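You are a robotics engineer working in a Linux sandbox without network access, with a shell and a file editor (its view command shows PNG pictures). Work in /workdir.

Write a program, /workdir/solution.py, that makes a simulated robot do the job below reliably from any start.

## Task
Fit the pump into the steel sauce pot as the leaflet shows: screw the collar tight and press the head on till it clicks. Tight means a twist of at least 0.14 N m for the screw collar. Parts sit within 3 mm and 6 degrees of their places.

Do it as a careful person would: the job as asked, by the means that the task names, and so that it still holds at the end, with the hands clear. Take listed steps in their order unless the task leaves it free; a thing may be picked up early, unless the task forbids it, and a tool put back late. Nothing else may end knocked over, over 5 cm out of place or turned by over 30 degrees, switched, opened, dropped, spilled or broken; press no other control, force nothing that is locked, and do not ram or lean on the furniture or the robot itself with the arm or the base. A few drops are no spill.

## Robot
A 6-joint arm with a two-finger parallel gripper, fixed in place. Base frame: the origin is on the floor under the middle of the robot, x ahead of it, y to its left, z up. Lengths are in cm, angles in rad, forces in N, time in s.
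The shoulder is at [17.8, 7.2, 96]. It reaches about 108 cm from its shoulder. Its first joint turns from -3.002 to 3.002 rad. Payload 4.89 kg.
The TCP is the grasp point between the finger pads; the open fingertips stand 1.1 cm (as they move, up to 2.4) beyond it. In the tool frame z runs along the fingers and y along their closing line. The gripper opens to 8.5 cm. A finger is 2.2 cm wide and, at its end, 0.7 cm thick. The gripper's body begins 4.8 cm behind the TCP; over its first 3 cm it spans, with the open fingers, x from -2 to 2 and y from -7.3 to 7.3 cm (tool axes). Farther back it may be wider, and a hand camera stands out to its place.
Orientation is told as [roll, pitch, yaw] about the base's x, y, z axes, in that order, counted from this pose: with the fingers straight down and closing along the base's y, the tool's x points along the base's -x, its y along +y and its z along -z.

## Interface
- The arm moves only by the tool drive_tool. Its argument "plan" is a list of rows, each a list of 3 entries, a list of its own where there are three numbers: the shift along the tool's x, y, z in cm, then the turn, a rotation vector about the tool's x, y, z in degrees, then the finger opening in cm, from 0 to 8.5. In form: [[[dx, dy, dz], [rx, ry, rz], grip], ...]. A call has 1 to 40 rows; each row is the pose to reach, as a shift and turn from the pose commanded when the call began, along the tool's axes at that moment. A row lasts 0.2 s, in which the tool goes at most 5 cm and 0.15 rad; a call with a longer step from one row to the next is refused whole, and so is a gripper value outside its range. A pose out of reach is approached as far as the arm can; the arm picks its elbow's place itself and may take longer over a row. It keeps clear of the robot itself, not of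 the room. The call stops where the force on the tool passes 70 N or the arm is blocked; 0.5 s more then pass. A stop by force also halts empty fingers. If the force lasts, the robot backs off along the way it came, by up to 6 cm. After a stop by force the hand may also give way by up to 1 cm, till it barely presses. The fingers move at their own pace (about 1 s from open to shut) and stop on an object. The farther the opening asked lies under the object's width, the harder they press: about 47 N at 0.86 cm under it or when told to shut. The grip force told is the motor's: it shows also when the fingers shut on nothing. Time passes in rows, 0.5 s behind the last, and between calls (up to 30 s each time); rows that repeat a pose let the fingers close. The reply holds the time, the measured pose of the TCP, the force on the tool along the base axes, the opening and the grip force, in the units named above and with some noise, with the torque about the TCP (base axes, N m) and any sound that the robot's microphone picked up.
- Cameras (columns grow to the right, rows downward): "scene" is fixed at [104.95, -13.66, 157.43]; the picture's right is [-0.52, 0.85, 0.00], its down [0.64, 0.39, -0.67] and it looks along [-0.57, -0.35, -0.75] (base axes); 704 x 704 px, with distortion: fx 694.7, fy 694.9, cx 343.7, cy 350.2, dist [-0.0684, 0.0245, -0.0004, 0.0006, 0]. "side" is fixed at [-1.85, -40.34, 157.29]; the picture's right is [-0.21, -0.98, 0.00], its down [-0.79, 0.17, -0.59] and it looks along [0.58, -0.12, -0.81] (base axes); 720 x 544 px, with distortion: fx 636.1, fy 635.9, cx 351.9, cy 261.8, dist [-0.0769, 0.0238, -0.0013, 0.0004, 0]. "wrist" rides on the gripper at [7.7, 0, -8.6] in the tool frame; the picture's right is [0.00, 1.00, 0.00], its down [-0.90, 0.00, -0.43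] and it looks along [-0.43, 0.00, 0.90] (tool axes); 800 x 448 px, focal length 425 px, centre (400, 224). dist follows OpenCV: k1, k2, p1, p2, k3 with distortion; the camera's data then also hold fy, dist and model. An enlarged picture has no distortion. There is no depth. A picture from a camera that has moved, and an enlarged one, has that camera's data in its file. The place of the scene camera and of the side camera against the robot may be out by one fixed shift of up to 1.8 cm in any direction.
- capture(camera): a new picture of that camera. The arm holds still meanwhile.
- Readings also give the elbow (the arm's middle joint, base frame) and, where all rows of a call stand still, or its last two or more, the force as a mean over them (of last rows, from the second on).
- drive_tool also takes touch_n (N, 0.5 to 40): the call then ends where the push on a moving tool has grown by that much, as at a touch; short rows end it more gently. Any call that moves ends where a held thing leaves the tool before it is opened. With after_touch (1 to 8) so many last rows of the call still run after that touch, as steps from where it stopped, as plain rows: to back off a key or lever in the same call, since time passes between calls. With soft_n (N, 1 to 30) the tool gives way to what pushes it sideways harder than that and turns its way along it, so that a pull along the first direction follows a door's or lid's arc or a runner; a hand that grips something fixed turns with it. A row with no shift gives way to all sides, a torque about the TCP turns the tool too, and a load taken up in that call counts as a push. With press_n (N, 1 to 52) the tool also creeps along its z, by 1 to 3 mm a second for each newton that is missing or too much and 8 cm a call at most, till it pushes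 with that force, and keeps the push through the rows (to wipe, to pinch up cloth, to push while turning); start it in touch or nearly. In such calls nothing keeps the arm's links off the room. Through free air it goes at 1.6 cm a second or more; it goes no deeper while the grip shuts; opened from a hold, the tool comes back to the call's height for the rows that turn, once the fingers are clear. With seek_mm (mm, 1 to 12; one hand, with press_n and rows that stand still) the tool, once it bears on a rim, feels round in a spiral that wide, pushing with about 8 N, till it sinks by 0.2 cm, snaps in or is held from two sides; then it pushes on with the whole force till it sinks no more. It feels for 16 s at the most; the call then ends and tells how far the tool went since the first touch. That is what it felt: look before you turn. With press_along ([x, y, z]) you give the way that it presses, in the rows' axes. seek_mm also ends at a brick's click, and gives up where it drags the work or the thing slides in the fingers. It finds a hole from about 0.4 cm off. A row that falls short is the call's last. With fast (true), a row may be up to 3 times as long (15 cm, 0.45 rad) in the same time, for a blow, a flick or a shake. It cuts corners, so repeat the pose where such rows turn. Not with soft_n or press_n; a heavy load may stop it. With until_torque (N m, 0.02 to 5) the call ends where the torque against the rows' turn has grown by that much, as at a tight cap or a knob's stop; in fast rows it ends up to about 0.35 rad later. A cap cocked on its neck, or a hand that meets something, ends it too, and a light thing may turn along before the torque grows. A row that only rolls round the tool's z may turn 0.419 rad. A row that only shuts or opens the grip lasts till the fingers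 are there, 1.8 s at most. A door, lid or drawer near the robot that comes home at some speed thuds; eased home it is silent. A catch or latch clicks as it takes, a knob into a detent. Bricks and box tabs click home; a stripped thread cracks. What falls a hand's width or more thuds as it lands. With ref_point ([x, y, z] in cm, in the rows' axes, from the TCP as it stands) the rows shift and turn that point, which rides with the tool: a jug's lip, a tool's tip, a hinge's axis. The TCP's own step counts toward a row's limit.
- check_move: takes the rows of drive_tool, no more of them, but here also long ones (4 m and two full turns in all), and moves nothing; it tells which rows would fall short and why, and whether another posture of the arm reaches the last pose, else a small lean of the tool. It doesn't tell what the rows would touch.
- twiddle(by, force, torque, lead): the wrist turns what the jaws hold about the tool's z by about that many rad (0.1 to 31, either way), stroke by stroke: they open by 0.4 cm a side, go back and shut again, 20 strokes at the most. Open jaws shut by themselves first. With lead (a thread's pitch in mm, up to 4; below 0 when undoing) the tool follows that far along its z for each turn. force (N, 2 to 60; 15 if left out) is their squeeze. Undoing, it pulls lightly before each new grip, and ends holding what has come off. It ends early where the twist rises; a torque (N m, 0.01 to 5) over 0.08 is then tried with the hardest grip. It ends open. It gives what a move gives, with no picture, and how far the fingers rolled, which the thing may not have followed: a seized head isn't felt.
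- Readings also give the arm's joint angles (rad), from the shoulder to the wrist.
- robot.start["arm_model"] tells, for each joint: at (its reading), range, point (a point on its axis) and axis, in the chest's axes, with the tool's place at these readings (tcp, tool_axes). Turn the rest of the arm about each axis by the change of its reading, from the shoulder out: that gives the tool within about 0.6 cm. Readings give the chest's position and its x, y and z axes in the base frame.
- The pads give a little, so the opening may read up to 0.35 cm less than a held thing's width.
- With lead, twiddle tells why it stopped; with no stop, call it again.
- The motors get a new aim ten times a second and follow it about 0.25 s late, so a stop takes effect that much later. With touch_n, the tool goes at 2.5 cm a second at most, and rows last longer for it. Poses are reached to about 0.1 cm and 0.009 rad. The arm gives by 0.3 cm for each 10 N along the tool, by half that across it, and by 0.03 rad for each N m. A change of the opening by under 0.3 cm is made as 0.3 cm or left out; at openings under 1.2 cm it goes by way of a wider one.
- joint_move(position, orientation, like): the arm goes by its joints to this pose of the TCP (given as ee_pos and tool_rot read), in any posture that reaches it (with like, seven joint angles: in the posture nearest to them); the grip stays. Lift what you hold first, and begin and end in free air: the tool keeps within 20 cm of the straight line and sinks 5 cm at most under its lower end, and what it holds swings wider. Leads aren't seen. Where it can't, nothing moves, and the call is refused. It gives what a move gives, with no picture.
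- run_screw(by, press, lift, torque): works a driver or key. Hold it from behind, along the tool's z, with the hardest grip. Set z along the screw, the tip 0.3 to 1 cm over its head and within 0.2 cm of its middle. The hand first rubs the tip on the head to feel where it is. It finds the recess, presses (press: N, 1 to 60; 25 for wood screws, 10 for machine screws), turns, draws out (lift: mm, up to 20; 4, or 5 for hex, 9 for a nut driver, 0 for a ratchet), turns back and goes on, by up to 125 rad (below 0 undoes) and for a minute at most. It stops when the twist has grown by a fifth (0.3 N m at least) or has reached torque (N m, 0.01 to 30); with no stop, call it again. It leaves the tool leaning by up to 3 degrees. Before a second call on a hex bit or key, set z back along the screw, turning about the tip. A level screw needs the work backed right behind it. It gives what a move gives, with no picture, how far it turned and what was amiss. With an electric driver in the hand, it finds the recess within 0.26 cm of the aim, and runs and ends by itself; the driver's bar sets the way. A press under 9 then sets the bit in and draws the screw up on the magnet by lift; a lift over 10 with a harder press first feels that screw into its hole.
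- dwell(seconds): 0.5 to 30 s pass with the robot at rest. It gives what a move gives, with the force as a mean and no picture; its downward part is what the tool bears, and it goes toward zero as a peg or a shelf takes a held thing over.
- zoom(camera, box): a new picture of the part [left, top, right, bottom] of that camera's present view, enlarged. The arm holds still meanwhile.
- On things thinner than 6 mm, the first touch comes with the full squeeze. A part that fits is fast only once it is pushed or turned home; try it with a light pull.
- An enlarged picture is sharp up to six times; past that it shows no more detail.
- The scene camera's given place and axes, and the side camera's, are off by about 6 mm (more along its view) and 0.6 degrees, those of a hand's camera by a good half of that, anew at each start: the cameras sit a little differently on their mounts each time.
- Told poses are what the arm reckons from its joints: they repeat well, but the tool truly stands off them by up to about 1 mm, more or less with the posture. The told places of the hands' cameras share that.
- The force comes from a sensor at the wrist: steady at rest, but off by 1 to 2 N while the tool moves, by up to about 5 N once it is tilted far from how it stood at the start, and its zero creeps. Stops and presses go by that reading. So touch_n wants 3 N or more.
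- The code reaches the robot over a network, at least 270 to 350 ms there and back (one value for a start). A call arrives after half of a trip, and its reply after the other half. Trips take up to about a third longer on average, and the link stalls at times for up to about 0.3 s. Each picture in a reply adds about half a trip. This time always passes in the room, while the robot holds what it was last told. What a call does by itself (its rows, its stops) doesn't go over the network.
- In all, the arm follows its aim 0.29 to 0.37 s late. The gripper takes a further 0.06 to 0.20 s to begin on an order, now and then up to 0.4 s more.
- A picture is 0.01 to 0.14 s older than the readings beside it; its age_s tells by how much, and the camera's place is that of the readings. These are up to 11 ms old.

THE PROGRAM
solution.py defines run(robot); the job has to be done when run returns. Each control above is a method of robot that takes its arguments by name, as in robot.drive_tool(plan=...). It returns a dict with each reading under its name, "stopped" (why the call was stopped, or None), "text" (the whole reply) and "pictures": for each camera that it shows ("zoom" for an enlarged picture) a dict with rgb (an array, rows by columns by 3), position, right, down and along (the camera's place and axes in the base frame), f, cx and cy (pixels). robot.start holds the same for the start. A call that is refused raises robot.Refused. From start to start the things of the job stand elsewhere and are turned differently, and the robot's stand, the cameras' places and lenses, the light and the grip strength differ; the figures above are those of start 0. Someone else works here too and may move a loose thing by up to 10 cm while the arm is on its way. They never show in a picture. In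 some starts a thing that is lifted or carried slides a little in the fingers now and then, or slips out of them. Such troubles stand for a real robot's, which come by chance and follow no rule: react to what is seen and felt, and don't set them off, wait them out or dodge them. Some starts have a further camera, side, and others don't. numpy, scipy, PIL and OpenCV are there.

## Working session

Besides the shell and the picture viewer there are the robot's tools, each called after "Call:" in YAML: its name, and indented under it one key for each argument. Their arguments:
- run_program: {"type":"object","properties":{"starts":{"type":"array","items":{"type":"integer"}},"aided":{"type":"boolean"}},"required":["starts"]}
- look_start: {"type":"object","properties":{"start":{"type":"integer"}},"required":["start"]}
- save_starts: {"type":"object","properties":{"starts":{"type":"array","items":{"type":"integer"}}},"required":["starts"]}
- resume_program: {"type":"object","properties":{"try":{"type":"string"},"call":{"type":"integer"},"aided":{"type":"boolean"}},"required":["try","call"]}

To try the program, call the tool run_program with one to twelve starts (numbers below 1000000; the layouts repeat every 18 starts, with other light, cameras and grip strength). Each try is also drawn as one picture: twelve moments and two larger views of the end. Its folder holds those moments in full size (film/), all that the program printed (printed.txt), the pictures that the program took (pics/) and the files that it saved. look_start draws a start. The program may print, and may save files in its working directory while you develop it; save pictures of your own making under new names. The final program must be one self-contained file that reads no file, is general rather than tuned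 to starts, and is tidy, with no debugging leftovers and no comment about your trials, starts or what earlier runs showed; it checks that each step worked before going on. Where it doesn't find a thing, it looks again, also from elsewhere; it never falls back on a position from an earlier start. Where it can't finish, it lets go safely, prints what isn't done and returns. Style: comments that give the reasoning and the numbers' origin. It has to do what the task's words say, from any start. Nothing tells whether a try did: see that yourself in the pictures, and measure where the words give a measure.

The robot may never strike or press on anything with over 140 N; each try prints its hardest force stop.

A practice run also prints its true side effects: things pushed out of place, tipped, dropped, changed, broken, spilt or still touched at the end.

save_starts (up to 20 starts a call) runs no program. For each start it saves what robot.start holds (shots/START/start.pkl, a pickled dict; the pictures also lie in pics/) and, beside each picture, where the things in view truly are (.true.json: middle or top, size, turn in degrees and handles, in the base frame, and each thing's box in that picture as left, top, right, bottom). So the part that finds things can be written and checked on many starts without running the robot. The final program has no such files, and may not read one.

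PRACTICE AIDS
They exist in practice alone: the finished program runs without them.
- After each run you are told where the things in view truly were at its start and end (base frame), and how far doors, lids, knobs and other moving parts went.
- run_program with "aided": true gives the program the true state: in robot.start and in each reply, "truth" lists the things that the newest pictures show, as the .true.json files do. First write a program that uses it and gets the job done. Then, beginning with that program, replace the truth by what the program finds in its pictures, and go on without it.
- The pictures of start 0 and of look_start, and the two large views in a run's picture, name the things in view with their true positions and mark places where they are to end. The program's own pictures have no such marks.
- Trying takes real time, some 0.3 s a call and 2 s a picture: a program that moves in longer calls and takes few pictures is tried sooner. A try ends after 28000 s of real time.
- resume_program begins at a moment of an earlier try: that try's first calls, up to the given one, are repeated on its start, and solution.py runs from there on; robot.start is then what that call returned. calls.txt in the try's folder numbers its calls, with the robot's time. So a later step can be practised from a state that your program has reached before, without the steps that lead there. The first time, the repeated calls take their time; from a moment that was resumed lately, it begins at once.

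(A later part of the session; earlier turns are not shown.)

Call:
run_program:
  starts: [3600,3601,3602,3603,3604,3605,3606,3607,3608,3609,3610,3611]

```text
start 3600: the program ran to its end; ended at 706 s after 285 calls; force stops 0; side effects: none; picture: runs/029_start3600/film.png
truly, at the start (base frame, cm): steel sauce pot middle [50.3, -47.6, 80.3], turned -138.0 degrees; pump barrel middle [85.7, -62.6, 75.3], turned -173.0 degrees; pump spring middle [62.0, -53.2, 75.8], turned 160.0 degrees; pump plunger middle [53.2, -73.3, 77.3], turned -63.0 degrees; screw collar middle [33.1, -43.9, 75.7], turned -5.0 degrees; pump head middle [28.1, -57.9, 75.5], turned 172.0 degrees
truly, at the end (base frame, cm): steel sauce pot middle [50.3, -47.7, 80.3], turned -138.0 degrees; pump barrel middle [50.2, -47.6, 82.6], turned -106.0 degrees; pump spring middle [50.2, -47.7, 84.0], turned -174.0 degrees; pump plunger middle [50.3, -47.7, 89.1], turned -83.0 degrees; screw collar middle [50.3, -47.7, 87.0], turned 40.0 degrees; pump head middle [48.7, -45.9, 92.9], turned -139.0 degrees

start 3601: the program ran to its end; ended at 672 s after 276 calls; force stops 0; side effects: none; picture: runs/029_start3601/film.png
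truly, at the start (base frame, cm): steel sauce pot middle [52.8, -40.6, 80.3], turned -149.0 degrees; pump barrel middle [83.2, -48.0, 75.3], turned 118.0 degrees; pump spring middle [57.4, -53.2, 75.8], turned 45.0 degrees; pump plunger middle [56.6, -58.2, 77.3], turned -106.0 degrees; screw collar middle [37.8, -54.6, 75.7], turned -128.0 degrees; pump head middle [36.6, -45.6, 75.5], turned 128.0 degrees
truly, at the end (base frame, cm): steel sauce pot middle [52.8, -40.6, 80.3], turned -150.0 degrees; pump barrel middle [52.8, -40.6, 82.6], turned 27.0 degrees; pump spring middle [52.8, -40.7, 84.0], turned 46.0 degrees; pump plunger middle [52.8, -40.6, 89.1], turned -106.0 degrees; screw collar middle [52.8, -40.6, 87.0], turned -125.0 degrees; pump head middle [51.7, -38.6, 92.9], turned -150.0 degrees

start 3602: the program ran to its end; ended at 805 s after 327 calls; force stops 0; side effects: none; picture: runs/029_start3602/film.png
truly, at the start (base frame, cm): steel sauce pot middle [47.6, -43.7, 80.3], turned -177.0 degrees; pump barrel middle [76.3, -49.6, 75.3], turned 26.0 degrees; pump spring middle [51.7, -53.3, 75.8], turned -164.0 degrees; pump plunger middle [88.2, -45.1, 77.3], turned -153.0 degrees; screw collar middle [59.6, -58.6, 75.7], turned 163.0 degrees; pump head middle [50.0, -63.1, 75.5], turned 103.0 degrees
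truly, at the end (base frame, cm): steel sauce pot middle [47.6, -43.7, 80.3], turned -178.0 degrees; pump barrel middle [47.6, -43.6, 82.6], turned -6.0 degrees; pump spring middle [47.6, -43.8, 84.0], turned -173.0 degrees; pump plunger middle [47.6, -43.6, 89.1], turned 133.0 degrees; screw collar middle [47.6, -43.7, 87.0], turned 135.0 degrees; pump head middle [47.5, -41.4, 93.1], turned -177.0 degrees

start 3603: the program ran to its end; ended at 578 s after 248 calls; force stops 0; side effects: none; picture: runs/029_start3603/film.png
truly, at the start (base frame, cm): steel sauce pot middle [58.7, -51.3, 80.3], turned -115.0 degrees; pump barrel middle [67.2, -61.0, 75.3], turned 115.0 degrees; pump spring middle [83.0, -57.0, 75.8], turned 38.0 degrees; pump plunger middle [78.9, -32.9, 77.3], turned -67.0 degrees; screw collar middle [57.6, -37.4, 75.7], turned 30.0 degrees; pump head middle [42.7, -59.5, 75.5], turned -53.0 degrees
truly, at the end (base frame, cm): steel sauce pot middle [58.7, -51.2, 80.3], turned -115.0 degrees; pump barrel middle [58.8, -51.2, 82.6], turned 106.0 degrees; pump spring middle [58.7, -51.3, 84.0], turned 85.0 degrees; pump plunger middle [58.8, -51.2, 89.1], turned -107.0 degrees; screw collar middle [58.7, -51.2, 87.0], turned 5.0 degrees; pump head middle [56.7, -50.3, 92.9], turned -115.0 degrees

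start 3604: the program ran to its end; ended at 701 s after 291 calls; force stops 0; side effects: none; picture: runs/029_start3604/film.png
truly, at the start (base frame, cm): steel sauce pot middle [45.4, -48.5, 80.3], turned -113.0 degrees; pump barrel middle [80.9, -46.7, 75.3], turned -135.0 degrees; pump spring middle [62.4, -26.8, 74.8], turned -176.0 degrees; pump plunger middle [47.3, -31.1, 77.3], turned 8.0 degrees; screw collar middle [32.3, -38.0, 75.7], turned 136.0 degrees; pump head middle [18.4, -51.2, 75.5], turned -77.0 degrees; pump parts stand middle [62.1, -33.6, 76.2], turned -169.0 degrees
truly, at the end (base frame, cm): steel sauce pot middle [45.4, -48.6, 80.3], turned -113.0 degrees; pump barrel middle [45.4, -48.6, 82.6], turned 135.0 degrees; pump spring middle [45.4, -48.6, 84.0], turned 34.0 degrees; pump plunger middle [45.4, -48.6, 89.1], turned 178.0 degrees; screw collar middle [45.4, -48.6, 87.0], turned 115.0 degrees; pump head middle [43.3, -47.7, 92.9], turned -113.0 degrees

start 3605: the program ran to its end; ended at 640 s after 258 calls; force stops 0; side effects: none; picture: runs/029_start3605/film.png
truly, at the start (base frame, cm): steel sauce pot middle [37.9, 56.0, 80.3], turned 66.0 degrees; pump barrel middle [31.1, 74.0, 75.3], turned 160.0 degrees; pump spring middle [48.8, 69.3, 75.8], turned 103.0 degrees; pump plunger middle [49.7, 83.2, 78.3], turned 0.0 degrees; screw collar middle [53.0, 54.0, 75.7], turned 84.0 degrees; pump head middle [40.1, 37.3, 75.5], turned -129.0 degrees
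truly, at the end (base frame, cm): steel sauce pot middle [37.9, 56.1, 80.3], turned 66.0 degrees; pump barrel middle [37.9, 56.0, 82.6], turned 96.0 degrees; pump spring middle [38.1, 55.9, 84.0], turned 82.0 degrees; pump plunger middle [37.9, 56.0, 89.1], turned -63.0 degrees; screw collar middle [37.9, 56.1, 87.0], turned 108.0 degrees; pump head middle [40.0, 55.1, 92.9], turned 66.0 degrees

start 3606: the program ran to its end; ended at 672 s after 264 calls; force stops 0; side effects: none; picture: runs/029_start3606/film.png
truly, at the start (base frame, cm): steel sauce pot middle [46.3, -60.5, 80.3], turned 5.0 degrees; pump barrel middle [65.1, -34.8, 75.3], turned -50.0 degrees; pump spring middle [58.3, -56.2, 75.8], turned -91.0 degrees; pump plunger middle [82.3, -45.3, 77.3], turned 24.0 degrees; screw collar middle [54.1, -46.6, 75.7], turned -28.0 degrees; pump head middle [36.2, -39.5, 75.5], turned -145.0 degrees
truly, at the end (base frame, cm): steel sauce pot middle [46.3, -60.5, 80.3], turned 5.0 degrees; pump barrel middle [46.2, -60.5, 82.6], turned -17.0 degrees; pump spring middle [46.3, -60.4, 84.0], turned -100.0 degrees; pump plunger middle [46.2, -60.4, 89.1], turned 66.0 degrees; screw collar middle [46.3, -60.5, 87.0], turned -19.0 degrees; pump head middle [46.4, -62.7, 92.9], turned 4.0 degrees

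start 3607: the program ran to its end; ended at 623 s after 264 calls; force stops 0; side effects: none; picture: runs/029_start3607/film.png
truly, at the start (base frame, cm): steel sauce pot middle [31.6, 47.2, 80.3], turned -140.0 degrees; pump barrel middle [31.6, 58.5, 75.3], turned -114.0 degrees; pump spring middle [51.0, 52.9, 75.8], turned 14.0 degrees; pump plunger middle [45.8, 38.4, 77.3], turned -163.0 degrees; screw collar middle [34.0, 31.7, 75.7], turned -35.0 degrees; pump head middle [43.7, 30.4, 75.5], turned 113.0 degrees; leaflet middle [72.3, 40.8, 87.3], turned -72.0 degrees; pump parts stand middle [40.9, 67.3, 76.2], turned -77.0 degrees
truly, at the end (base frame, cm): steel sauce pot middle [31.5, 47.2, 80.3], turned -140.0 degrees; pump barrel middle [31.5, 47.2, 82.6], turned -45.0 degrees; pump spring middle [31.6, 47.1, 84.0], turned -9.0 degrees; pump plunger middle [31.5, 47.2, 89.1], turned -161.0 degrees; screw collar middle [31.5, 47.2, 87.0], turned 13.0 degrees; pump head middle [30.0, 48.9, 92.9], turned -140.0 degrees

start 3608: the program ran to its end; ended at 598 s after 260 calls; force stops 0; side effects: none; picture: runs/029_start3608/film.png
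truly, at the start (base frame, cm): steel sauce pot middle [51.4, 43.1, 80.3], turned -10.0 degrees; pump barrel middle [29.3, 63.9, 75.3], turned 141.0 degrees; pump spring middle [50.3, 63.9, 75.8], turned -51.0 degrees; pump plunger middle [41.1, 61.7, 77.3], turned 132.0 degrees; screw collar middle [32.2, 49.7, 75.7], turned 77.0 degrees; pump head middle [51.3, 24.3, 75.5], turned 3.0 degrees
truly, at the end (base frame, cm): steel sauce pot middle [51.4, 43.1, 80.3], turned -10.0 degrees; pump barrel middle [51.4, 43.1, 82.6], turned 75.0 degrees; pump spring middle [51.3, 43.2, 84.0], turned -56.0 degrees; pump plunger middle [51.4, 43.1, 89.1], turned 129.0 degrees; screw collar middle [51.4, 43.1, 87.0], turned 37.0 degrees; pump head middle [51.0, 40.8, 92.9], turned -10.0 degrees

start 3609: the program ran to its end; ended at 24 s after 17 calls; force stops 0; side effects: none; picture: runs/029_start3609/film.png
truly, at the start (base frame, cm): steel sauce pot middle [25.3, -53.3, 80.3], turned 33.0 degrees; pump barrel middle [35.3, -43.1, 75.3], turned 120.0 degrees; pump spring middle [57.7, -44.5, 74.8], turned 117.0 degrees; pump plunger middle [54.2, -52.9, 74.8], turned 23.0 degrees; screw collar middle [27.7, -73.5, 75.7], turned 85.0 degrees; pump head middle [42.3, -63.7, 75.5], turned 10.0 degrees; fountain crown middle [-1.2, -109.8, 75.3], turned 45.0 degrees; fountain basin middle [-19.3, -110.2, 75.5], turned -135.0 degrees
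truly, at the end (base frame, cm): steel sauce pot middle [25.3, -53.3, 80.3], turned 33.0 degrees; pump barrel middle [35.3, -43.1, 75.3], turned 120.0 degrees; pump spring middle [57.7, -44.5, 74.8], turned 117.0 degrees; pump plunger middle [54.2, -52.9, 74.8], turned 23.0 degrees; screw collar middle [27.7, -73.5, 75.7], turned 85.0 degrees; pump head middle [42.3, -63.7, 75.5], turned 10.0 degrees
Not done (the arm can't get there): find the pot and the parts; set the barrel into the pot; drop the spring into the barrel; set the plunger on the spring; put the collar on; screw the collar tight; press the head on; turn the spout over the label

start 3610: the program ran to its end; ended at 628 s after 259 calls; force stops 0; side effects: none; picture: runs/029_start3610/film.png
truly, at the start (base frame, cm): steel sauce pot middle [62.6, -42.0, 80.3], turned -42.0 degrees; pump barrel middle [90.4, -39.8, 76.2], turned 117.0 degrees; pump spring middle [74.7, -53.9, 75.8], turned -22.0 degrees; pump plunger middle [42.8, -53.9, 77.3], turned 169.0 degrees; screw collar middle [52.7, -60.3, 75.7], turned -99.0 degrees; pump head middle [66.0, -61.5, 75.5], turned 87.0 degrees
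truly, at the end (base frame, cm): steel sauce pot middle [62.6, -42.0, 80.3], turned -43.0 degrees; pump barrel middle [62.5, -42.0, 82.6], turned 6.0 degrees; pump spring middle [62.4, -42.0, 84.0], turned 10.0 degrees; pump plunger middle [62.5, -42.0, 89.1], turned 175.0 degrees; screw collar middle [62.6, -42.0, 87.0], turned -94.0 degrees; pump head middle [60.9, -43.7, 92.9], turned -43.0 degrees

start 3611: the program ran to its end; ended at 564 s after 241 calls; force stops 0; side effects: none; picture: runs/029_start3611/film.png
truly, at the start (base frame, cm): steel sauce pot middle [44.5, 50.9, 80.3], turned -109.0 degrees; pump barrel middle [36.0, 83.9, 75.3], turned 76.0 degrees; pump spring middle [41.1, 63.8, 76.8], turned -36.0 degrees; pump plunger middle [55.4, 36.6, 77.3], turned 9.0 degrees; screw collar middle [42.1, 33.5, 75.7], turned -37.0 degrees; pump head middle [30.2, 55.1, 75.5], turned -127.0 degrees
truly, at the end (base frame, cm): steel sauce pot middle [44.5, 50.9, 80.3], turned -109.0 degrees; pump barrel middle [44.5, 50.8, 82.6], turned 12.0 degrees; pump spring middle [44.5, 50.9, 84.0], turned -55.0 degrees; pump plunger middle [44.5, 50.8, 89.1], turned 40.0 degrees; screw collar middle [44.5, 50.9, 87.0], turned -52.0 degrees; pump head middle [42.3, 51.6, 92.9], turned -109.0 degrees
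```

```bash
cd /workdir && ls && ls runs | tail -15 && cat runs/029_start3609/calls.txt | head -40 && cat runs/029_start3609/printed.txt
```

```text
__pycache__
build.sh
exp
lg.sh
log.txt
mont.py
pics
runs
shots
solution.py
src
src_018
src_019
src_024b
src_028
start0
truth18.pkl
view
028_start147
028_start148
028_start149
029_start3600
029_start3601
029_start3602
029_start3603
029_start3604
029_start3605
029_start3606
029_start3607
029_start3608
029_start3609
029_start3610
029_start3611
1 2.1 s drive_tool
2 3.5 s drive_tool
3 5.3 s drive_tool
4 7.2 s drive_tool
5 8.6 s drive_tool
6 9.8 s drive_tool
7 11.2 s drive_tool
8 12.3 s drive_tool
9 13.7 s drive_tool
10 14.9 s drive_tool
11 16.2 s drive_tool
12 17.5 s drive_tool
13 18.9 s drive_tool
14 20.1 s drive_tool
15 21.5 s drive_tool
16 22.6 s drive_tool
17 24.0 s drive_tool
Not done (the arm can't get there): find the pot and the parts; set the barrel into the pot; drop the spring into the barrel; set the plunger on the spring; put the collar on; screw the collar tight; press the head on; turn the spout over the label
```

```bash
cd /workdir && cat src/70_scout.py
```

```text
# --------------------------------------------------------------------------------------
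# Looking for things.
# --------------------------------------------------------------------------------------

# Camera places for a survey: azimuth from the work's middle, distance from the first joint,
# lean outward (rad). At 48 cm over the table each view spans about 90 x 45 cm.
SURVEY = [(0.0, 48, 0.3), (-0.33, 46, 0.3), (-0.25, 69, 0.3), (0.28, 69, 0.3), (0.35, 46, 0.3)]
WIDER_SURVEY = [(0.7, 50, 0.2), (0.5, 72, 0.4), (0.03, 76, 0.4), (0.0, 66, -0.1),
                (-0.5, 72, 0.4), (-0.7, 50, 0.2)]
# Round the pot: azimuth from the robot's side, slope, distance, and the picture's side.
CALIBRATION = [(2.5, 0.3, 20, -1), (1.5, 0.7, 29, 0), (0.5, 0.4, 21, 1),
               (-0.5, 0.7, 28, -1), (-1.5, 0.3, 20, 0), (-2.5, 0.6, 27, 1)]
SURVEY_HEIGHT = 26            # over the shoulder: the fingers stay 10 cm over a leaflet
TABLE_BELOW_SHOULDER = 22     # about; the pot gives the table's height exactly
FOUND = 0.55                  # true poses meet 0.7 or more of their edges, wrong ones under 0.45
# How far a match on the map may be off: for a thing lying anyhow, and for one lying flat.
LOOSE = freedom((0.4, 0.4, 0.5), (0.1, 0.1, 0.12))
LEVEL = freedom((0.3, 0.3, 0), (0, 0, 0.06))


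class Scout:
    """Keeps the room's picture of things true."""

    def __init__(self, room, start):
        self.room, self.hand, self.arm = room, room.hand, room.arm
        # The scene camera is aimed at the work; that tells where to begin.
        scene = camera_pose(start["pictures"]["scene"])
        drop = self.arm.shoulder[2] - TABLE_BELOW_SHOULDER - scene[2, 3]
        self.middle = scene[:3, 3] + scene[:3, 2] * drop / scene[2, 2]
        self.label = None

    def overviews(self, pattern):
        views = []
        for azimuth, distance, lean in pattern:
            azimuth += self.arm.out_from_shoulder(self.middle)[0]
            place = self.arm.shoulder + distance * heading(azimuth) + SURVEY_HEIGHT * UP
            down, along = heading(azimuth, np.pi / 2 - lean), heading(azimuth, np.pi - lean)
            tool = frame_of_axes(down, along, place) @ invert(self.hand.eye.mount)
            if self.room.clearance(tool[None], OPEN, load=self.room.load())[0] > 1:
                self.room.go(tool, None if self.hand.part else OPEN)
                views.append(self.hand.view())
        return views

    def look(self, points, distance, preference, without=(), radius=None, **placing):
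        tool = self.room.viewpoint(points, distance, preference, without, **placing)
        self.room.go(tool, None if self.hand.part else OPEN)
        if radius:
            return self.hand.view(np.mean(points, 0), radius)
        view = self.hand.view()
        self.room.clutter.carve(view, self.room.things())
        return view

    @staticmethod
    def anew(views, point, slope=0.5):
        """A preference for that slope and a direction 50 degrees from those of the views."""
        def cost(_, directions):
            apart = [angle_between(directions, view.camera[:3, 3] - point) for view in views]
            return (1.5 * abs(angle_between(directions, UP) - slope)
                    + 3 * (0.9 - np.min(apart + [np.full(len(directions), 0.9)], 0)))
        return cost

    @staticmethod
    def from_side(azimuth, slope):
        """A preference for that direction, with the hand upright."""
        return lambda tools, directions: (3 * angle_between(directions, heading(azimuth, slope))
                                          + tilt_of(tools))

    def chart(self, views):
        room = self.room
        room.clutter = Clutter(self.arm, room.table)
        for view in views:
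            room.clutter.carve(view, room.things())

    def begin(self):
        """Survey the table, find the pot, and by it the table's height and the camera's error."""
        room, views = self.room, []
        self.hand.line(raised(self.hand.pose, 10))
        for pattern in (SURVEY, WIDER_SURVEY):
            views += self.overviews(pattern)
            self.hand.eye.learn_table(views)
            heights = self.middle[2] + POT_SHOULDER + np.arange(-8.0, 9.0)
            for foot in find_pots(views, heights, self.middle, 55)[:3]:
                room.table, room.pot.pose = foot[2], shift(foot)
                self.chart(views)
                if self.calibrate(views):
                    return self.take_stock(views)
        raise Setback("the pot wasn't found")

    def calibrate(self, overviews):
        """The pot's rims from all round, near and far and in all parts of the picture, fix both
        its place and the camera's mount (said to be out by 3 mm and 0.4 degrees), to 0.3 mm."""
        room, eye, pot = self.room, self.hand.eye, self.room.pot
        top = pot.pose[:3, 3] + NECK_TOP * UP
        inward = self.arm.out_from_shoulder(top)[0] + np.pi
        views = []
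        for azimuth, slope, distance, side in CALIBRATION:
            preference = self.from_side(inward + azimuth, slope)
            views.append(self.look(top[None], distance, preference, [pot], side=side))
        fit = Fit(pot, pot.pose, views, freedom((0.5, 0.5, 0.8)), reach=1.5,
                  lens=freedom([0.35] * 3, [0.007] * 3))
        if fit.quality < FOUND:
            return False
        eye.error = eye.error @ fit.error
        room.table, pot.pose = fit.pose[2, 3], fit.pose
        self.label = find_label([(view, pot.pose[:3, 3]) for view in views])[0]
        self.chart(overviews + views)
        return True

    def take_stock(self, views):
        """Find the leaflet, the stand and the loose parts in overviews, the plainest first."""
        room = self.room
        barrel, spring, plunger, collar, head = room.parts
        loose = [part for part in (collar, head, barrel, plunger, spring)
                 if not part.fitted and part is not self.hand.part]
        for thing in [room.leaflet, room.stand] + loose:
            thing.pose = None
        self.chart(views)
        foot = room.clutter.straight_foot(LEAFLET_WIDTH, room.pot.pose[:3, 3])
        fit = Fit(room.leaflet, foot, views, freedom((1, 1, 0), (0, 0, 0.04)), room.things(),
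                  reach=2.5)
        if fit.quality > FOUND + 0.05:     # its print has edges everywhere
            room.leaflet.pose = fit.pose
        for _, poses in find(room.stand, views, room.table, self.on_table, room.things())[:1]:
            self.measure(room.stand, poses, views)
        self.chart(views)
        for part in loose:
            self.gather_leads(part, views)
        self.chart(views)

    def gather_leads(self, part, views):
        """Note up to three places worth a closer look. Glare can take the colour out of a part,
        so its edges count as well: for it if over half of them are met, else against it."""
        room, leads = self.room, []
        known = room.things(room.stand)
        for score, poses in find(part, views, room.table, self.on_table, known)[:4]:
            fits = [Fit(part, pose, views, LEVEL, known) for pose in poses]
            fit = max(fits, key=lambda fit: fit.quality)
            score += fit.quality - 0.5 - self.unlikeliness(carry(fit.pose, part.middle))
            leads.append((score, fit.pose))
        leads.sort(key=lambda lead: -lead[0])
        part.leads = [pose for score, pose in leads[:3] if score > 0.3]
        part.pose = part.leads[0] if leads and leads[0][0] > FOUND else None

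    def on_table(self, places):
        return self.room.clutter.table_inset(places) > -8

    def unlikeliness(self, place):
        """Against a find inside something else, or far from the pot among other people's work."""
        room = self.room
        inside = (room.clutter.within_large(place)
                  or room.distance(place[None], [room.stand])[0] < 0.3)
        return 0.5 * inside + 0.6 * ramp(norm((place - room.pot.centre)[:2]), 40, 75)

    def survey(self, wider):
        views = self.overviews(SURVEY + WIDER_SURVEY * wider)
        if not self.sight_pot(views):
            self.refind_pot(views)
        self.take_stock(views)

    def measure(self, thing, guesses, views):
        """Take the best fit from these guesses as the thing's pose, if it is good enough."""
        room = self.room
        if thing is room.stand:
            # Its plate looks alike end for end; the posts tell.
            fit = weightiest(Fit(thing, guess @ spin(yaw), views, LEVEL, room.things(thing))
                             for guess in guesses for yaw in (0, np.pi))
        else:
            middle, stand = carry(guesses[0], thing.middle), room.stand
            # So does the collar's outline; the bore tells.
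            if thing.name == "collar":
                guesses = guesses + [guess @ shift(2 * thing.middle) @ DOWN for guess in guesses]
            if stand.pose is not None and stand.distance(middle[None], stand.pose) < 3:
                guesses = guesses + [raised(guess, PLATE_TOP) for guess in guesses]
            fit = weightiest(self.settled(thing, guess, views) for guess in guesses)
            if FOUND - 0.2 < fit.quality < FOUND + 0.1:
                # It may be propped up on something, far from any rest. With so many guesses
                # a chance fit is likelier, so these have to be better.
                propped = weightiest(self.settled(thing, tip @ guess, views)
                                     for guess in guesses[:4] for tip in tippings(0.5, 6, middle))
                fit = propped if propped.quality > FOUND + 0.1 else fit
        if fit.quality > FOUND:
            thing.pose = fit.pose
        return fit.quality > FOUND

    def settled(self, part, guess, views):
        """A loose part's fit from one guess; it counts for less if the part can't lie so."""
        room, others = self.room, self.room.things(part)
        fit = Fit(part, guess, views, LOOSE, others)
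        for _ in range(2):
            if FOUND - 0.15 < fit.quality < 0.8:
                fit = weightiest([fit, Fit(part, fit.pose, views, LOOSE, others, reach=1.3)])
        # Most parts lie flat on the table, the stand or the pot, which is surer than any picture.
        for rest, level in itertools.product(part.rests, (0, PLATE_TOP, POT_SHOULDER)):
            flat = self.laid_flat(part, fit.pose, rest, room.table + level)
            if flat is not None:
                laid = Fit(part, flat, views, LEVEL, others, reach=0.5)
                if laid.quality > fit.quality - 0.1:
                    fit = laid
                    break
        # It neither floats nor is sunk into the table by more than a fit's error of 1.5 mm.
        skin, middle = carry(fit.pose, part.skin), carry(fit.pose, [part.middle])
        height = skin[:, 2].min() - room.table
        afloat = min(height, room.distance(skin, [part]).min())
        fit.quality -= 0.3 * ramp(max(afloat, -height), 0.15, 0.7)
        # Nothing lies inside the pump; and the spring's outline also fits the plunger's piston.
        if any(other.distance(middle, other.pose)[0] < 0.2 for other in others
               if other is room.pot or other.fitted or other.name == "plunger"):
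            fit.quality = 0.0
        return fit

    @staticmethod
    def laid_flat(thing, pose, rest, level):
        """The pose turned into that rest on that level; None if it is far from it."""
        down = -rest[2, :3]
        if thing.lathed:
            down = heading(np.arctan2(-pose[2, 1], -pose[2, 0]), angle_between(down, UP))
        centre = carry(pose, thing.middle)
        flat = shift(centre) @ aligning(pose[:3, :3] @ down, -UP) @ shift(-centre) @ pose
        lift = level - carry(flat, thing.corners)[:, 2].min()
        askew = angle_between(pose[:3, :3] @ down, -UP)
        return raised(flat, lift) if abs(lift) < 0.4 and askew * thing.size < 0.35 else None

    def search_near(self, thing, place, views):
        """Candidates on the pot's shoulder if the place is up there, and else on the table
        within 13 cm: someone may have moved the thing by 10."""
        room = self.room

        def on_shoulder(places):
            return abs(norm((places - room.pot.centre)[:, :2]) - (POT_RADIUS - 1)) < 2.2

        def near(places):
            return norm((places - place)[:, :2]) < 13

        if place[2] > room.table + POT_SHOULDER:
            return find(thing, views, room.table + POT_SHOULDER, on_shoulder, (), on_steel=True)
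        return find(thing, views, room.table, near, room.things(thing, room.stand))

    def examine(self, part, guess):
        """Measure a part from two sides, following it if it isn't where it was."""
        views = []
        for _ in range(4):
            centre = carry(guess, part.middle)
            views = views[-1:] + [self.look(part.landmarks(guess), 20 + part.size,
                                            self.anew(views[-1:], centre), [part])]
            found = (self.search_near(part, centre, views)
                     or self.search_near(part, centre, views[-1:]))
            if len(views) > 1 and any(self.measure(part, poses, views) for _, poses in found[:2]):
                self.check_neighbours(part, views)
                for view in views:
                    self.room.clutter.carve(view, self.room.things())
                return True
            if found:
                guess = found[0][1][0]
            elif len(views) > 1:
                break
        part.pose = None
        return False

    def check_neighbours(self, part, views):
        """The fingers will pass close to what lies round the part, so measure that too."""
        room = self.room
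        for thing in room.things(part, room.pot, room.leaflet):
            in_view = all(view.read(view.free, view.pixels(thing.centre)) for view in views)
            if in_view and norm(thing.centre - part.centre) < thing.size + 14 and not thing.fitted:
                if not self.measure(thing, [thing.pose], views):
                    any(self.measure(thing, poses, views)
                        for _, poses in self.search_near(thing, thing.centre, views)[:1])
        rim = carry(room.pot.pose, ring(POT_RADIUS, POT_SHOULDER))
        if any(view.read(view.free, view.pixels(rim)).mean() > 0.8 for view in views):
            if not self.sight_pot(views[-1:]) and not self.sight_pot(views[:1]):
                self.refind_pot(views)

    def locate(self, part):
        """Where it was last, then the other likely places, then a new and a wider survey. A part
        that fell may have bounced anywhere, or have come to rest on the pot."""
        room = self.room
        for effort in range(3):
            if effort:
                self.survey(wider=effort > 1)
            # What was lost in the first lift lies right below. At rest, middles are under 3.8 cm.
            fell = part.pose is None or part.centre[2] > room.table + 3.8 + LIFT
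            by_pot = part.pose is None or room.over_pot(part, 10)
            guesses = [] if fell else [part.pose]
            guesses += [lead for lead in part.leads if lead is not part.pose]
            if effort == 1 or (effort == 0 and fell and by_pot):
                guesses.append(raised(room.pot.pose, POT_SHOULDER))
            part.leads = []
            if any(self.examine(part, guess) for guess in guesses):
                return
        raise Setback(f"the {part.name} wasn't found")

    def sight_pot(self, views, within=1.5):
        """Measure the pot; True if it stands within so far of where it did."""
        room = self.room
        fit = Fit(room.pot, room.pot.pose, views, freedom((0.3, 0.3, 0)), room.things(room.pot))
        if fit.quality < FOUND - 0.1 or norm((fit.pose - room.pot.pose)[:3, 3]) > within:
            return False
        room.place_pot(fit.pose)
        return True

    def refind_pot(self, views):
        """The pot has been moved: look for it in these views, then from high above."""
        room = self.room
        old = room.pot.pose
        for _ in range(3):
            for foot in find_pots(views, [room.table + POT_SHOULDER], old[:3, 3], 22)[:2]:
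                room.place_pot(shift(foot))
                if self.sight_pot(views[-2:]):
                    return
            room.place_pot(old)
            top = old[:3, 3] + POT_SHOULDER * UP
            views = [self.look(top[None], 36, self.anew(views[-1:], top, 0.3), room.pump)]
        raise Setback("the pot is gone from its place")

    def measure_label(self):
        """The label's direction, seen from its front or else from nearer its ends."""
        pot, sightings = self.room.pot, []
        for aside in (0, 0.8, -0.8, 0.4, -0.4):
            azimuth = self.label + aside
            outward = heading(azimuth + np.array([-0.6, 0, 0.6]))
            wall = carry(pot.pose, (POT_RADIUS + 0.3) * outward + LABEL_HEIGHTS.mean() * UP)
            view = self.look(wall, 25, self.from_side(azimuth, 0.9))
            if not self.sight_pot([view]):
                self.refind_pot([view])
                sightings = []
                continue
            sightings.append((view, pot.pose[:3, 3]))
            self.label, sure = find_label(sightings)
            if sure:
                return
        raise Setback("the pot's label wasn't found")
```

```bash
cd /workdir && cat src/40_arm.py && cat build.sh && cat exp/dev.py
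```

```text
# --------------------------------------------------------------------------------------
# The arm.
# --------------------------------------------------------------------------------------

class Setback(Exception):
    """A step didn't work out; it is worth looking again and trying anew."""


class Arm:
    """Kinematics with the elbow up and the wrist unflipped, as the arm starts. The lengths
    (cm) are those between the axes of robot.start["arm_model"]."""

    UPPER, FORE, WRIST, SIDE, TOOL = 42.5, 39.2, 10.0, 13.4, 24.2
    LINK_RADIUS = 6.0
    # The robot's own plate and camera mast, drawn round where check_move stops the arm.
    BODY = Box(None, (-14, 20), (-22, 22), (72, 80)), Box(None, (-12, -5.5), (-21, -9), (80, 142))

    def __init__(self, start):
        model = start["arm_model"]
        self.shoulder = np.add(start["chest position"], model["point"][0])
        self.limits = np.array([span for span in model["range"] if span[1] > span[0]])

    def joints(self, tool):
        """Joint angles for tool poses; NaN where out of reach, near a joint's end or with the
        elbow nearly straight."""
        x, z = tool[..., :3, 0], tool[..., :3, 2]
        wrist = tool[..., :3, 3] - self.TOOL * z - self.shoulder
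        with np.errstate(invalid="ignore"):
            base = (np.arctan2(wrist[..., 1], wrist[..., 0])
                    - np.arcsin(self.SIDE / norm(wrist[..., :2])))
            out, side = heading(base), heading(base + np.pi / 2)
            dip = np.arctan2(-(z * out).sum(-1), -z[..., 2])
            far = (wrist * out).sum(-1) - self.WRIST * np.cos(dip)
            high = wrist[..., 2] + self.WRIST * np.sin(dip)
            bend = np.arccos((far ** 2 + high ** 2 - self.UPPER ** 2 - self.FORE ** 2)
                             / (2 * self.UPPER * self.FORE))
        lift = np.arctan2(far, high) - np.arctan2(self.FORE * np.sin(bend),
                                                  self.UPPER + self.FORE * np.cos(bend))
        unrolled = -heading(base, np.pi / 2 + dip)
        roll = np.arctan2((x * np.cross(z, unrolled)).sum(-1), (x * unrolled).sum(-1))
        joints = np.stack([base, lift, bend, lift + bend - dip, angle_between(z, side), roll], -1)
        inside = (joints > self.limits[:, 0] + 0.05) & (joints < self.limits[:, 1] - 0.05)
        return np.where((inside.all(-1) & (bend > 0.2))[..., None], joints, np.nan)

    def chain(self, joints):
        """Elbow, end of the forearm, wrist centre and the tool's pose at these angles."""
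        base, lift, bend, pitch, swing, roll = np.moveaxis(joints, -1, 0)
        dip, side = lift + bend - pitch, heading(base + np.pi / 2)
        elbow = self.shoulder + self.UPPER * heading(base, lift)
        forearm = elbow + self.FORE * heading(base, lift + bend)
        link = heading(base, np.pi / 2 + dip)
        wrist = forearm + self.SIDE * side + self.WRIST * link
        z = np.cos(swing)[..., None] * side - np.sin(swing)[..., None] * heading(base, dip)
        y = np.sin(roll)[..., None] * link - np.cos(roll)[..., None] * np.cross(z, link)
        return elbow, forearm, wrist, frame_of_axes(y, z, wrist + self.TOOL * z)

    def pose(self, joints):
        return self.chain(joints)[3]

    def links(self, joints):
        """Centres of balls of LINK_RADIUS that cover the elbow, the forearm and the wrist."""
        elbow, forearm, wrist, tool = self.chain(joints)
        side = self.SIDE * heading(joints[..., 0] + np.pi / 2)
        return np.stack([elbow + share * (forearm - elbow) for share in np.linspace(0, 1, 7)]
                        + [elbow + side, forearm + side / 2, forearm + side,
                           wrist, wrist + 5 * tool[..., :3, 2]], -2)

    def out_from_shoulder(self, point):
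        """(azimuth, distance) of a point from the first joint's axis."""
        offset = (point - self.shoulder)[..., :2]
        return np.arctan2(offset[..., 1], offset[..., 0]), norm(offset)


DOWN = turn([0, np.pi, 0])
ROW_SHIFT, ROW_TURN = 4.5, 0.135     # a tenth under what a row may do
CARRYING_PACE = 2.6                  # cm a row: a part that slips isn't flung off the table


def eased(count):
    """Shares of a way, from rest to rest; the largest step is 1.3 times the mean."""
    time = np.linspace(0, 1, count + 1)
    speeds = ramp(np.minimum(time[1:] + time[:-1], 2 - time[1:] - time[:-1]), 0, 0.45)
    return np.cumsum(speeds) / speeds.sum()


def straight(start, goal, shares):
    poses = start @ turn(np.multiply.outer(shares, turn_of(invert(start) @ goal)))
    poses[:, :3, 3] += np.multiply.outer(shares, (goal - start)[:3, 3])
    return poses


def rows_needed(poses, pace=ROW_SHIFT):
    """How many rows each step between these poses takes at least."""
    steps = invert(poses[:-1]) @ poses[1:]
    return np.maximum(norm(steps[:, :3, 3]) / pace, norm(turn_of(steps)) / ROW_TURN)


class Hand:
    """The robot's calls in terms of poses, and what the hand holds."""

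    def __init__(self, robot):
        self.robot, self.arm = robot, Arm(robot.start)
        self.order, self.clicked = OPEN, False
        self.part = self.hold = self.held_width = None    # hold: the part's pose in the tool frame
        self.missed = []                                  # goals that the arm fell short of
        self.note(robot.start)
        self.eye = Eye(robot.start["pictures"]["wrist"], self.pose)

    def note(self, reply):
        rotation = Rotation.from_euler("xyz", reply["tool_rot"]).as_matrix()
        self.pose = frame(rotation, reply["ee_pos"]) @ DOWN
        self.joints = np.delete(reply["joint angles"], 2)     # the third is a dummy
        self.opening, self.stopped = reply["gripper_width"], reply.get("stopped")
        self.force = np.array(reply.get("mean force", reply["ft_force"]))
        self.torque = np.array(reply["ft_torque"])
        # Of all the parts only the head clicks.
        self.clicked |= any(word in str(reply.get("heard")) for word in ("snap", "click"))

    def follow(self, poses, **guards):
        """Drive through the poses, one a row. True if nothing stopped it."""
        for first in range(0, len(poses), 40):
            steps = invert(poses[first - 1] if first else self.pose) @ poses[first:first + 40]
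            plan = [[step[:3, 3].tolist(), np.degrees(turn_of(step)).tolist(), float(self.order)]
                    for step in steps]
            reply = self.robot.drive_tool(plan=plan, **guards)
            self.note(reply)
            if "out of reach" in reply["text"]:
                self.missed.append(poses[-1])
                raise Setback("the arm can't get there")
            if self.stopped:
                break
        self.check_hold()
        return not self.stopped

    def misgiving(self, tools):
        """A cost for poses like those that the arm fell short of, so that others are tried."""
        # A turn counts by the way that it makes at the wrist, some 20 cm back.
        apart = [norm((tools - goal)[..., :3, 3]) + 20 * norm(turn_of(invert(goal) @ tools))
                 for goal in self.missed]
        return sum(3 * (each < 15) for each in apart)

    def check_hold(self):
        """The fingers are told 0.9 cm under the width, so they close up on a lost part."""
        if self.part and self.opening < self.held_width - 0.45:
            part = self.part
            part.pose, self.part = self.pose @ self.hold, None
            raise Setback(f"the {part.name} slipped out of the fingers")

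    def line(self, goal, pace=3.0, **guards):
        count = int(1.35 * rows_needed(np.array([self.pose, goal]), pace)[0]) + 1
        return self.follow(straight(self.pose, goal, np.r_[eased(count), 1]), **guards)

    def land(self, goal):
        """A line, and a second one for what the joints' play has left over."""
        if self.line(goal) and norm((self.pose - goal)[:3, 3]) > 0.04:
            self.line(goal)

    def feel(self, goal, careful=()):
        """A line that ends at a touch of 4 N, just clear of the noise; True if it did. As a
        stop comes 0.3 s late, it creeps near the `careful` distances before the goal."""
        length = norm((goal - self.pose)[:3, 3])
        done = [0.0]
        while done[-1] < length:
            slow = any(-0.6 < length - done[-1] - place < 0.8 for place in careful)
            done.append(done[-1] + (0.16 if slow else 0.45))
        shares = np.minimum(np.r_[done[1:], length] / max(length, 1e-3), 1)
        return not self.follow(straight(self.pose, goal, shares), touch_n=4.0)

    def sweep(self, joints):
        """Along a close row of joint angles, easing in and out; slowly with a part in the hand."""
        pace = CARRYING_PACE if self.part else ROW_SHIFT
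        run = np.r_[0, np.cumsum(rows_needed(self.arm.pose(joints), pace) + 1e-6)]
        stations = np.r_[eased(int(1.35 * run[-1]) + 2), 1] * run[-1]
        path = np.stack([np.interp(stations, run, angles) for angles in joints.T], -1)
        if not self.follow(self.arm.pose(path)):
            raise Setback(f"the arm was stopped on its way ({self.stopped})")

    def fingers(self, opening):
        self.order = np.clip(opening, 0, OPEN)
        self.follow(np.array([self.pose] * 2))

    def release(self, opening):
        self.part.pose, self.part = self.pose @ self.hold, None
        self.fingers(opening)

    def view(self, point=None, radius=None):
        """A picture; with a point and a radius, enlarged to that ball (six times at most)."""
        if point is None:
            picture = self.robot.capture(camera="wrist")["pictures"]["wrist"]
        else:
            size = np.array(self.eye.shape[::-1])
            local = carry(invert(self.pose @ self.eye.mount), point)
            half = np.clip(self.eye.f * radius / local[2] / size[1], 1 / 12, 0.5) * size
            centre = np.clip(self.eye.f * local[:2] / local[2] + size / 2, half, size - half)
            box = np.round(np.r_[centre - half, centre + half]).astype(int).tolist()
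            picture = self.robot.zoom(camera="wrist", box=box)["pictures"]["zoom"]
        carried = self.part.hulls(self.pose @ self.hold) if self.part else ()
        return View(self.eye, picture, self.pose, self.opening, carried)

#!/bin/bash
# build.sh [final]
cd /workdir; cat src/*.py > solution.py
[ "$1" = final ] || cat exp/dev.py >> solution.py
python3 -m py_compile solution.py && wc -l solution.py

# ======================= development hooks (not in the final program) =======================
import pickle, time, traceback
np.set_printoptions(precision=2, suppress=True, linewidth=200, legacy='1.25')
_log = open('log.txt', 'w'); _st = dict(clock=0, n=0, truth=None, depth=0, calls=0, job=None)
def log(*a): print(f"[{_st['clock']:.0f}s c{_st['calls']}]" + ' ' * _st['depth'], *a, file=_log, flush=True)
def _short(v):
    if isinstance(v, Thing): return v.name
    if isinstance(v, np.ndarray) and v.shape == (4, 4): return f"<{v[:3,3]} tilt{np.degrees(angle_between(v[:3,2],UP)):.1f} yaw{np.degrees(np.arctan2(v[1,0],v[0,0])):.0f}>"
    if isinstance(v, (bool, np.bool_, int, str)) or v is None: return str(v)
    if isinstance(v, float): return f'{v:.2f}'
    if isinstance(v, np.ndarray) and v.size <= 3: return str(v)
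    if isinstance(v, tuple) and len(v) < 5: return '(' + ','.join(map(_short, v)) + ')'
    return '.'
def _trace(cls, *names):
    for name in names:
        if not hasattr(cls, name): continue
        def make(f, name):
            def g(self, *a, **k):
                log('>', name, *map(_short, a)); _st['depth'] += 1; t = time.process_time()
                try:
                    r = f(self, *a, **k)
                    if r is not None or time.process_time() - t > 3: log('=', _short(r), f'cpu{time.process_time()-t:.0f}')
                    return r
                except Exception as e:
                    if not getattr(e, 'told', 0): e.told = 1; log('!!', repr(e)); print(f"c{_st['calls']} {str(e).replace('the ', '')[:32]}", end='; ')
                    raise
                finally: _st['depth'] -= 1
            return g
        setattr(cls, name, make(getattr(cls, name), name))
_trace(Scout, 'begin', 'calibrate', 'take_stock', 'survey', 'examine', 'locate', 'refind_pot', 'measure_label', 'check_neighbours')
_trace(Job, 'fit', 'fetch', 'take', 'lay_down', 'insert', 'sight', 'press', 'press_flat', 'inspect', 'confirm', 'tighten', 'aim_spout', 'back_off', 'let_go', 'measure_hold', 'spring_inside', 'slide_clear', 'wring')
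_trace(Planner, 'pick', 'laying')
_fit = Fit.__init__
def _fit_init(self, thing, guess, views, free, *a, **k):
    _fit(self, thing, guess, views, free, *a, **k)
    mid = (thing.corners.max(0) + thing.corners.min(0)) / 2; err = ''
    for t in getattr(views[-1], 'truth', None) or []:
        if thing.name in t['name']: err = f"TRUE err {carry(self.pose, mid) - t['centre']} tilt {t['tilt']}"
    log(f'fit {thing.name} v{[v.n for v in views]} q{self.quality:.2f} w{self.weight:.0f}', _short(self.pose), 'moved', carry(self.pose, thing.middle) - carry(guess, thing.middle), err, ('lens ' + str(self.error[:3, 3]) + str(np.degrees(turn_of(self.error)))) if self.lens.size else '')
    _st.setdefault('fits', []).append(dict(name=thing.name, guess=guess, pose=self.pose, views=[v.n for v in views], free=free, q=self.quality, pivot=self.pivot, held=self.held, others=[(o.name, o.pose) for o in self.others]))
Fit.__init__ = _fit_init
_find = find
def find(thing, views, *a):
    r = _find(thing, views, *a); log('find', thing.name, [v.n for v in views], [(round(float(s), 2), len(p), carry(p[0], thing.middle).round(1).tolist()) for s, p in r[:3]]); return r
_view = View.__init__
def _view_init(self, eye, picture, tool, opening, hidden=()):
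    _view(self, eye, picture, tool, opening, hidden); _st['n'] += 1; self.n = _st['n']; self.truth = _st['truth']
    p = dict(picture, tool=tool, width=opening, truth=self.truth, hidden=hidden); p['rgb'] = cv2.imencode('.png', picture['rgb'])[1]
    pickle.dump(p, open(f'v{self.n:03d}.pkl', 'wb'))
View.__init__ = _view_init
_DROP = 0
_rng = np.random.default_rng(); _when = {}
def _inject(robot, name, k):
    h = _st['job'] and _st['job'].hand
    if not _DROP or name != 'drive_tool' or not h or not h.part or len(k) > 1 or len(k['plan']) < 6: return
    n = _when.setdefault(h.part.name, [int(_rng.choice([0, 0, 0, 1, 1])) if _rng.random() < _DROP else -1]); n[0] -= 1
    if n[0] != -1: return
    at = int(_rng.integers(1, len(k['plan']))); plan = (k['plan'] + k['plan'][-1:] * 5)[:at + 4]
    robot.drive_tool(plan=[[a, b, g if i < at else h.held_width + 1.0] for i, (a, b, g) in enumerate(plan)]); _st['calls'] += 1
    r = robot.drive_tool(plan=[[[0, 0, 0], [0, 0, 0], float(h.order)]] * 2); r['stopped'] = 'INJECTED DROP'; return r
class _Robot:
    def __init__(self, robot): self._r = robot; self.start = robot.start; self.Refused = robot.Refused
    def __getattr__(self, name):
        def call(**k):
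            if _st['calls'] > 900: raise RuntimeError('too many calls')
            r = _inject(self._r, name, k) or getattr(self._r, name)(**k); _st['calls'] += 1
            if 'pictures' in r and r['pictures']: _st['truth'] = r.get('truth')
            if 'clock' in r: _st['clock'] = r['clock']
            if name == 'drive_tool' and (len(k) > 1 or r['stopped'] or r.get('heard') or len(k['plan']) <= 3 and 'mean force' in r and abs(r['mean force'][2]) > 3):
                log('drive', len(k['plan']), {a: round(b, 2) for a, b in k.items() if a != 'plan'}, r['ee_pos'], 'F', r.get('mean force', r['ft_force']), 'Mz', r['ft_torque'][2], 'w', r['gripper_width'], 'q7', r['joint angles'][6], r.get('heard') or '', (r['stopped'] or '')[:90])
            if 'out of reach' in r.get('text',''): log('REACH', r['text'][:600].replace('\n',' '))
            return r
        return call
def run(robot):
    job = _st['job'] = Job(_Robot(robot))
    try: job.do()
    except Exception: log(traceback.format_exc()); print(traceback.format_exc()[-500:])
    pickle.dump(dict(fits=_st.get('fits'), error=job.hand.eye.error, tone=job.hand.eye.table_tone, mount=job.hand.eye.told_mount, table=job.room.table), open('state.pkl', 'wb'))
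    print(f"end {_st['clock']:.0f}s pics {_st['n']} cpu {time.process_time():.0f}")
```

Call:
save_starts:
  starts: [3609,3602,20000,20001,20002,20003,20004,20005,20006,20007,20008,20009,20010,20011,20012,20013,20014,20015,20016,20017]

```text
shots/3609: start.pkl, pics/000_scene.true.json, pics/000_wrist.true.json, pics/000_side.true.json
shots/3602: start.pkl, pics/000_scene.true.json, pics/000_wrist.true.json, pics/000_side.true.json
shots/20000: start.pkl, pics/000_scene.true.json, pics/000_wrist.true.json, pics/000_side.true.json
shots/20001: start.pkl, pics/000_scene.true.json, pics/000_wrist.true.json, pics/000_side.true.json
shots/20002: start.pkl, pics/000_scene.true.json, pics/000_wrist.true.json, pics/000_side.true.json
shots/20003: start.pkl, pics/000_scene.true.json, pics/000_wrist.true.json, pics/000_side.true.json
shots/20004: start.pkl, pics/000_scene.true.json, pics/000_wrist.true.json, pics/000_side.true.json
shots/20005: start.pkl, pics/000_scene.true.json, pics/000_wrist.true.json, pics/000_side.true.json
shots/20006: start.pkl, pics/000_scene.true.json, pics/000_wrist.true.json, pics/000_side.true.json
shots/20007: start.pkl, pics/000_scene.true.json, pics/000_wrist.true.json, pics/000_side.true.json
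shots/20008: start.pkl, pics/000_scene.true.json, pics/000_wrist.true.json, pics/000_side.true.json
shots/20009: start.pkl, pics/000_scene.true.json, pics/000_wrist.true.json, pics/000_side.true.json
shots/20010: start.pkl, pics/000_scene.true.json, pics/000_wrist.true.json, pics/000_side.true.json
shots/20011: start.pkl, pics/000_scene.true.json, pics/000_wrist.true.json, pics/000_side.true.json
shots/20012: start.pkl, pics/000_scene.true.json, pics/000_wrist.true.json, pics/000_side.true.json
shots/20013: start.pkl, pics/000_scene.true.json, pics/000_wrist.true.json, pics/000_side.true.json
shots/20014: start.pkl, pics/000_scene.true.json, pics/000_wrist.true.json, pics/000_side.true.json
shots/20015: start.pkl, pics/000_scene.true.json, pics/000_wrist.true.json, pics/000_side.true.json
shots/20016: start.pkl, pics/000_scene.true.json, pics/000_wrist.true.json, pics/000_side.true.json
shots/20017: start.pkl, pics/000_scene.true.json, pics/000_wrist.true.json, pics/000_side.true.json
```

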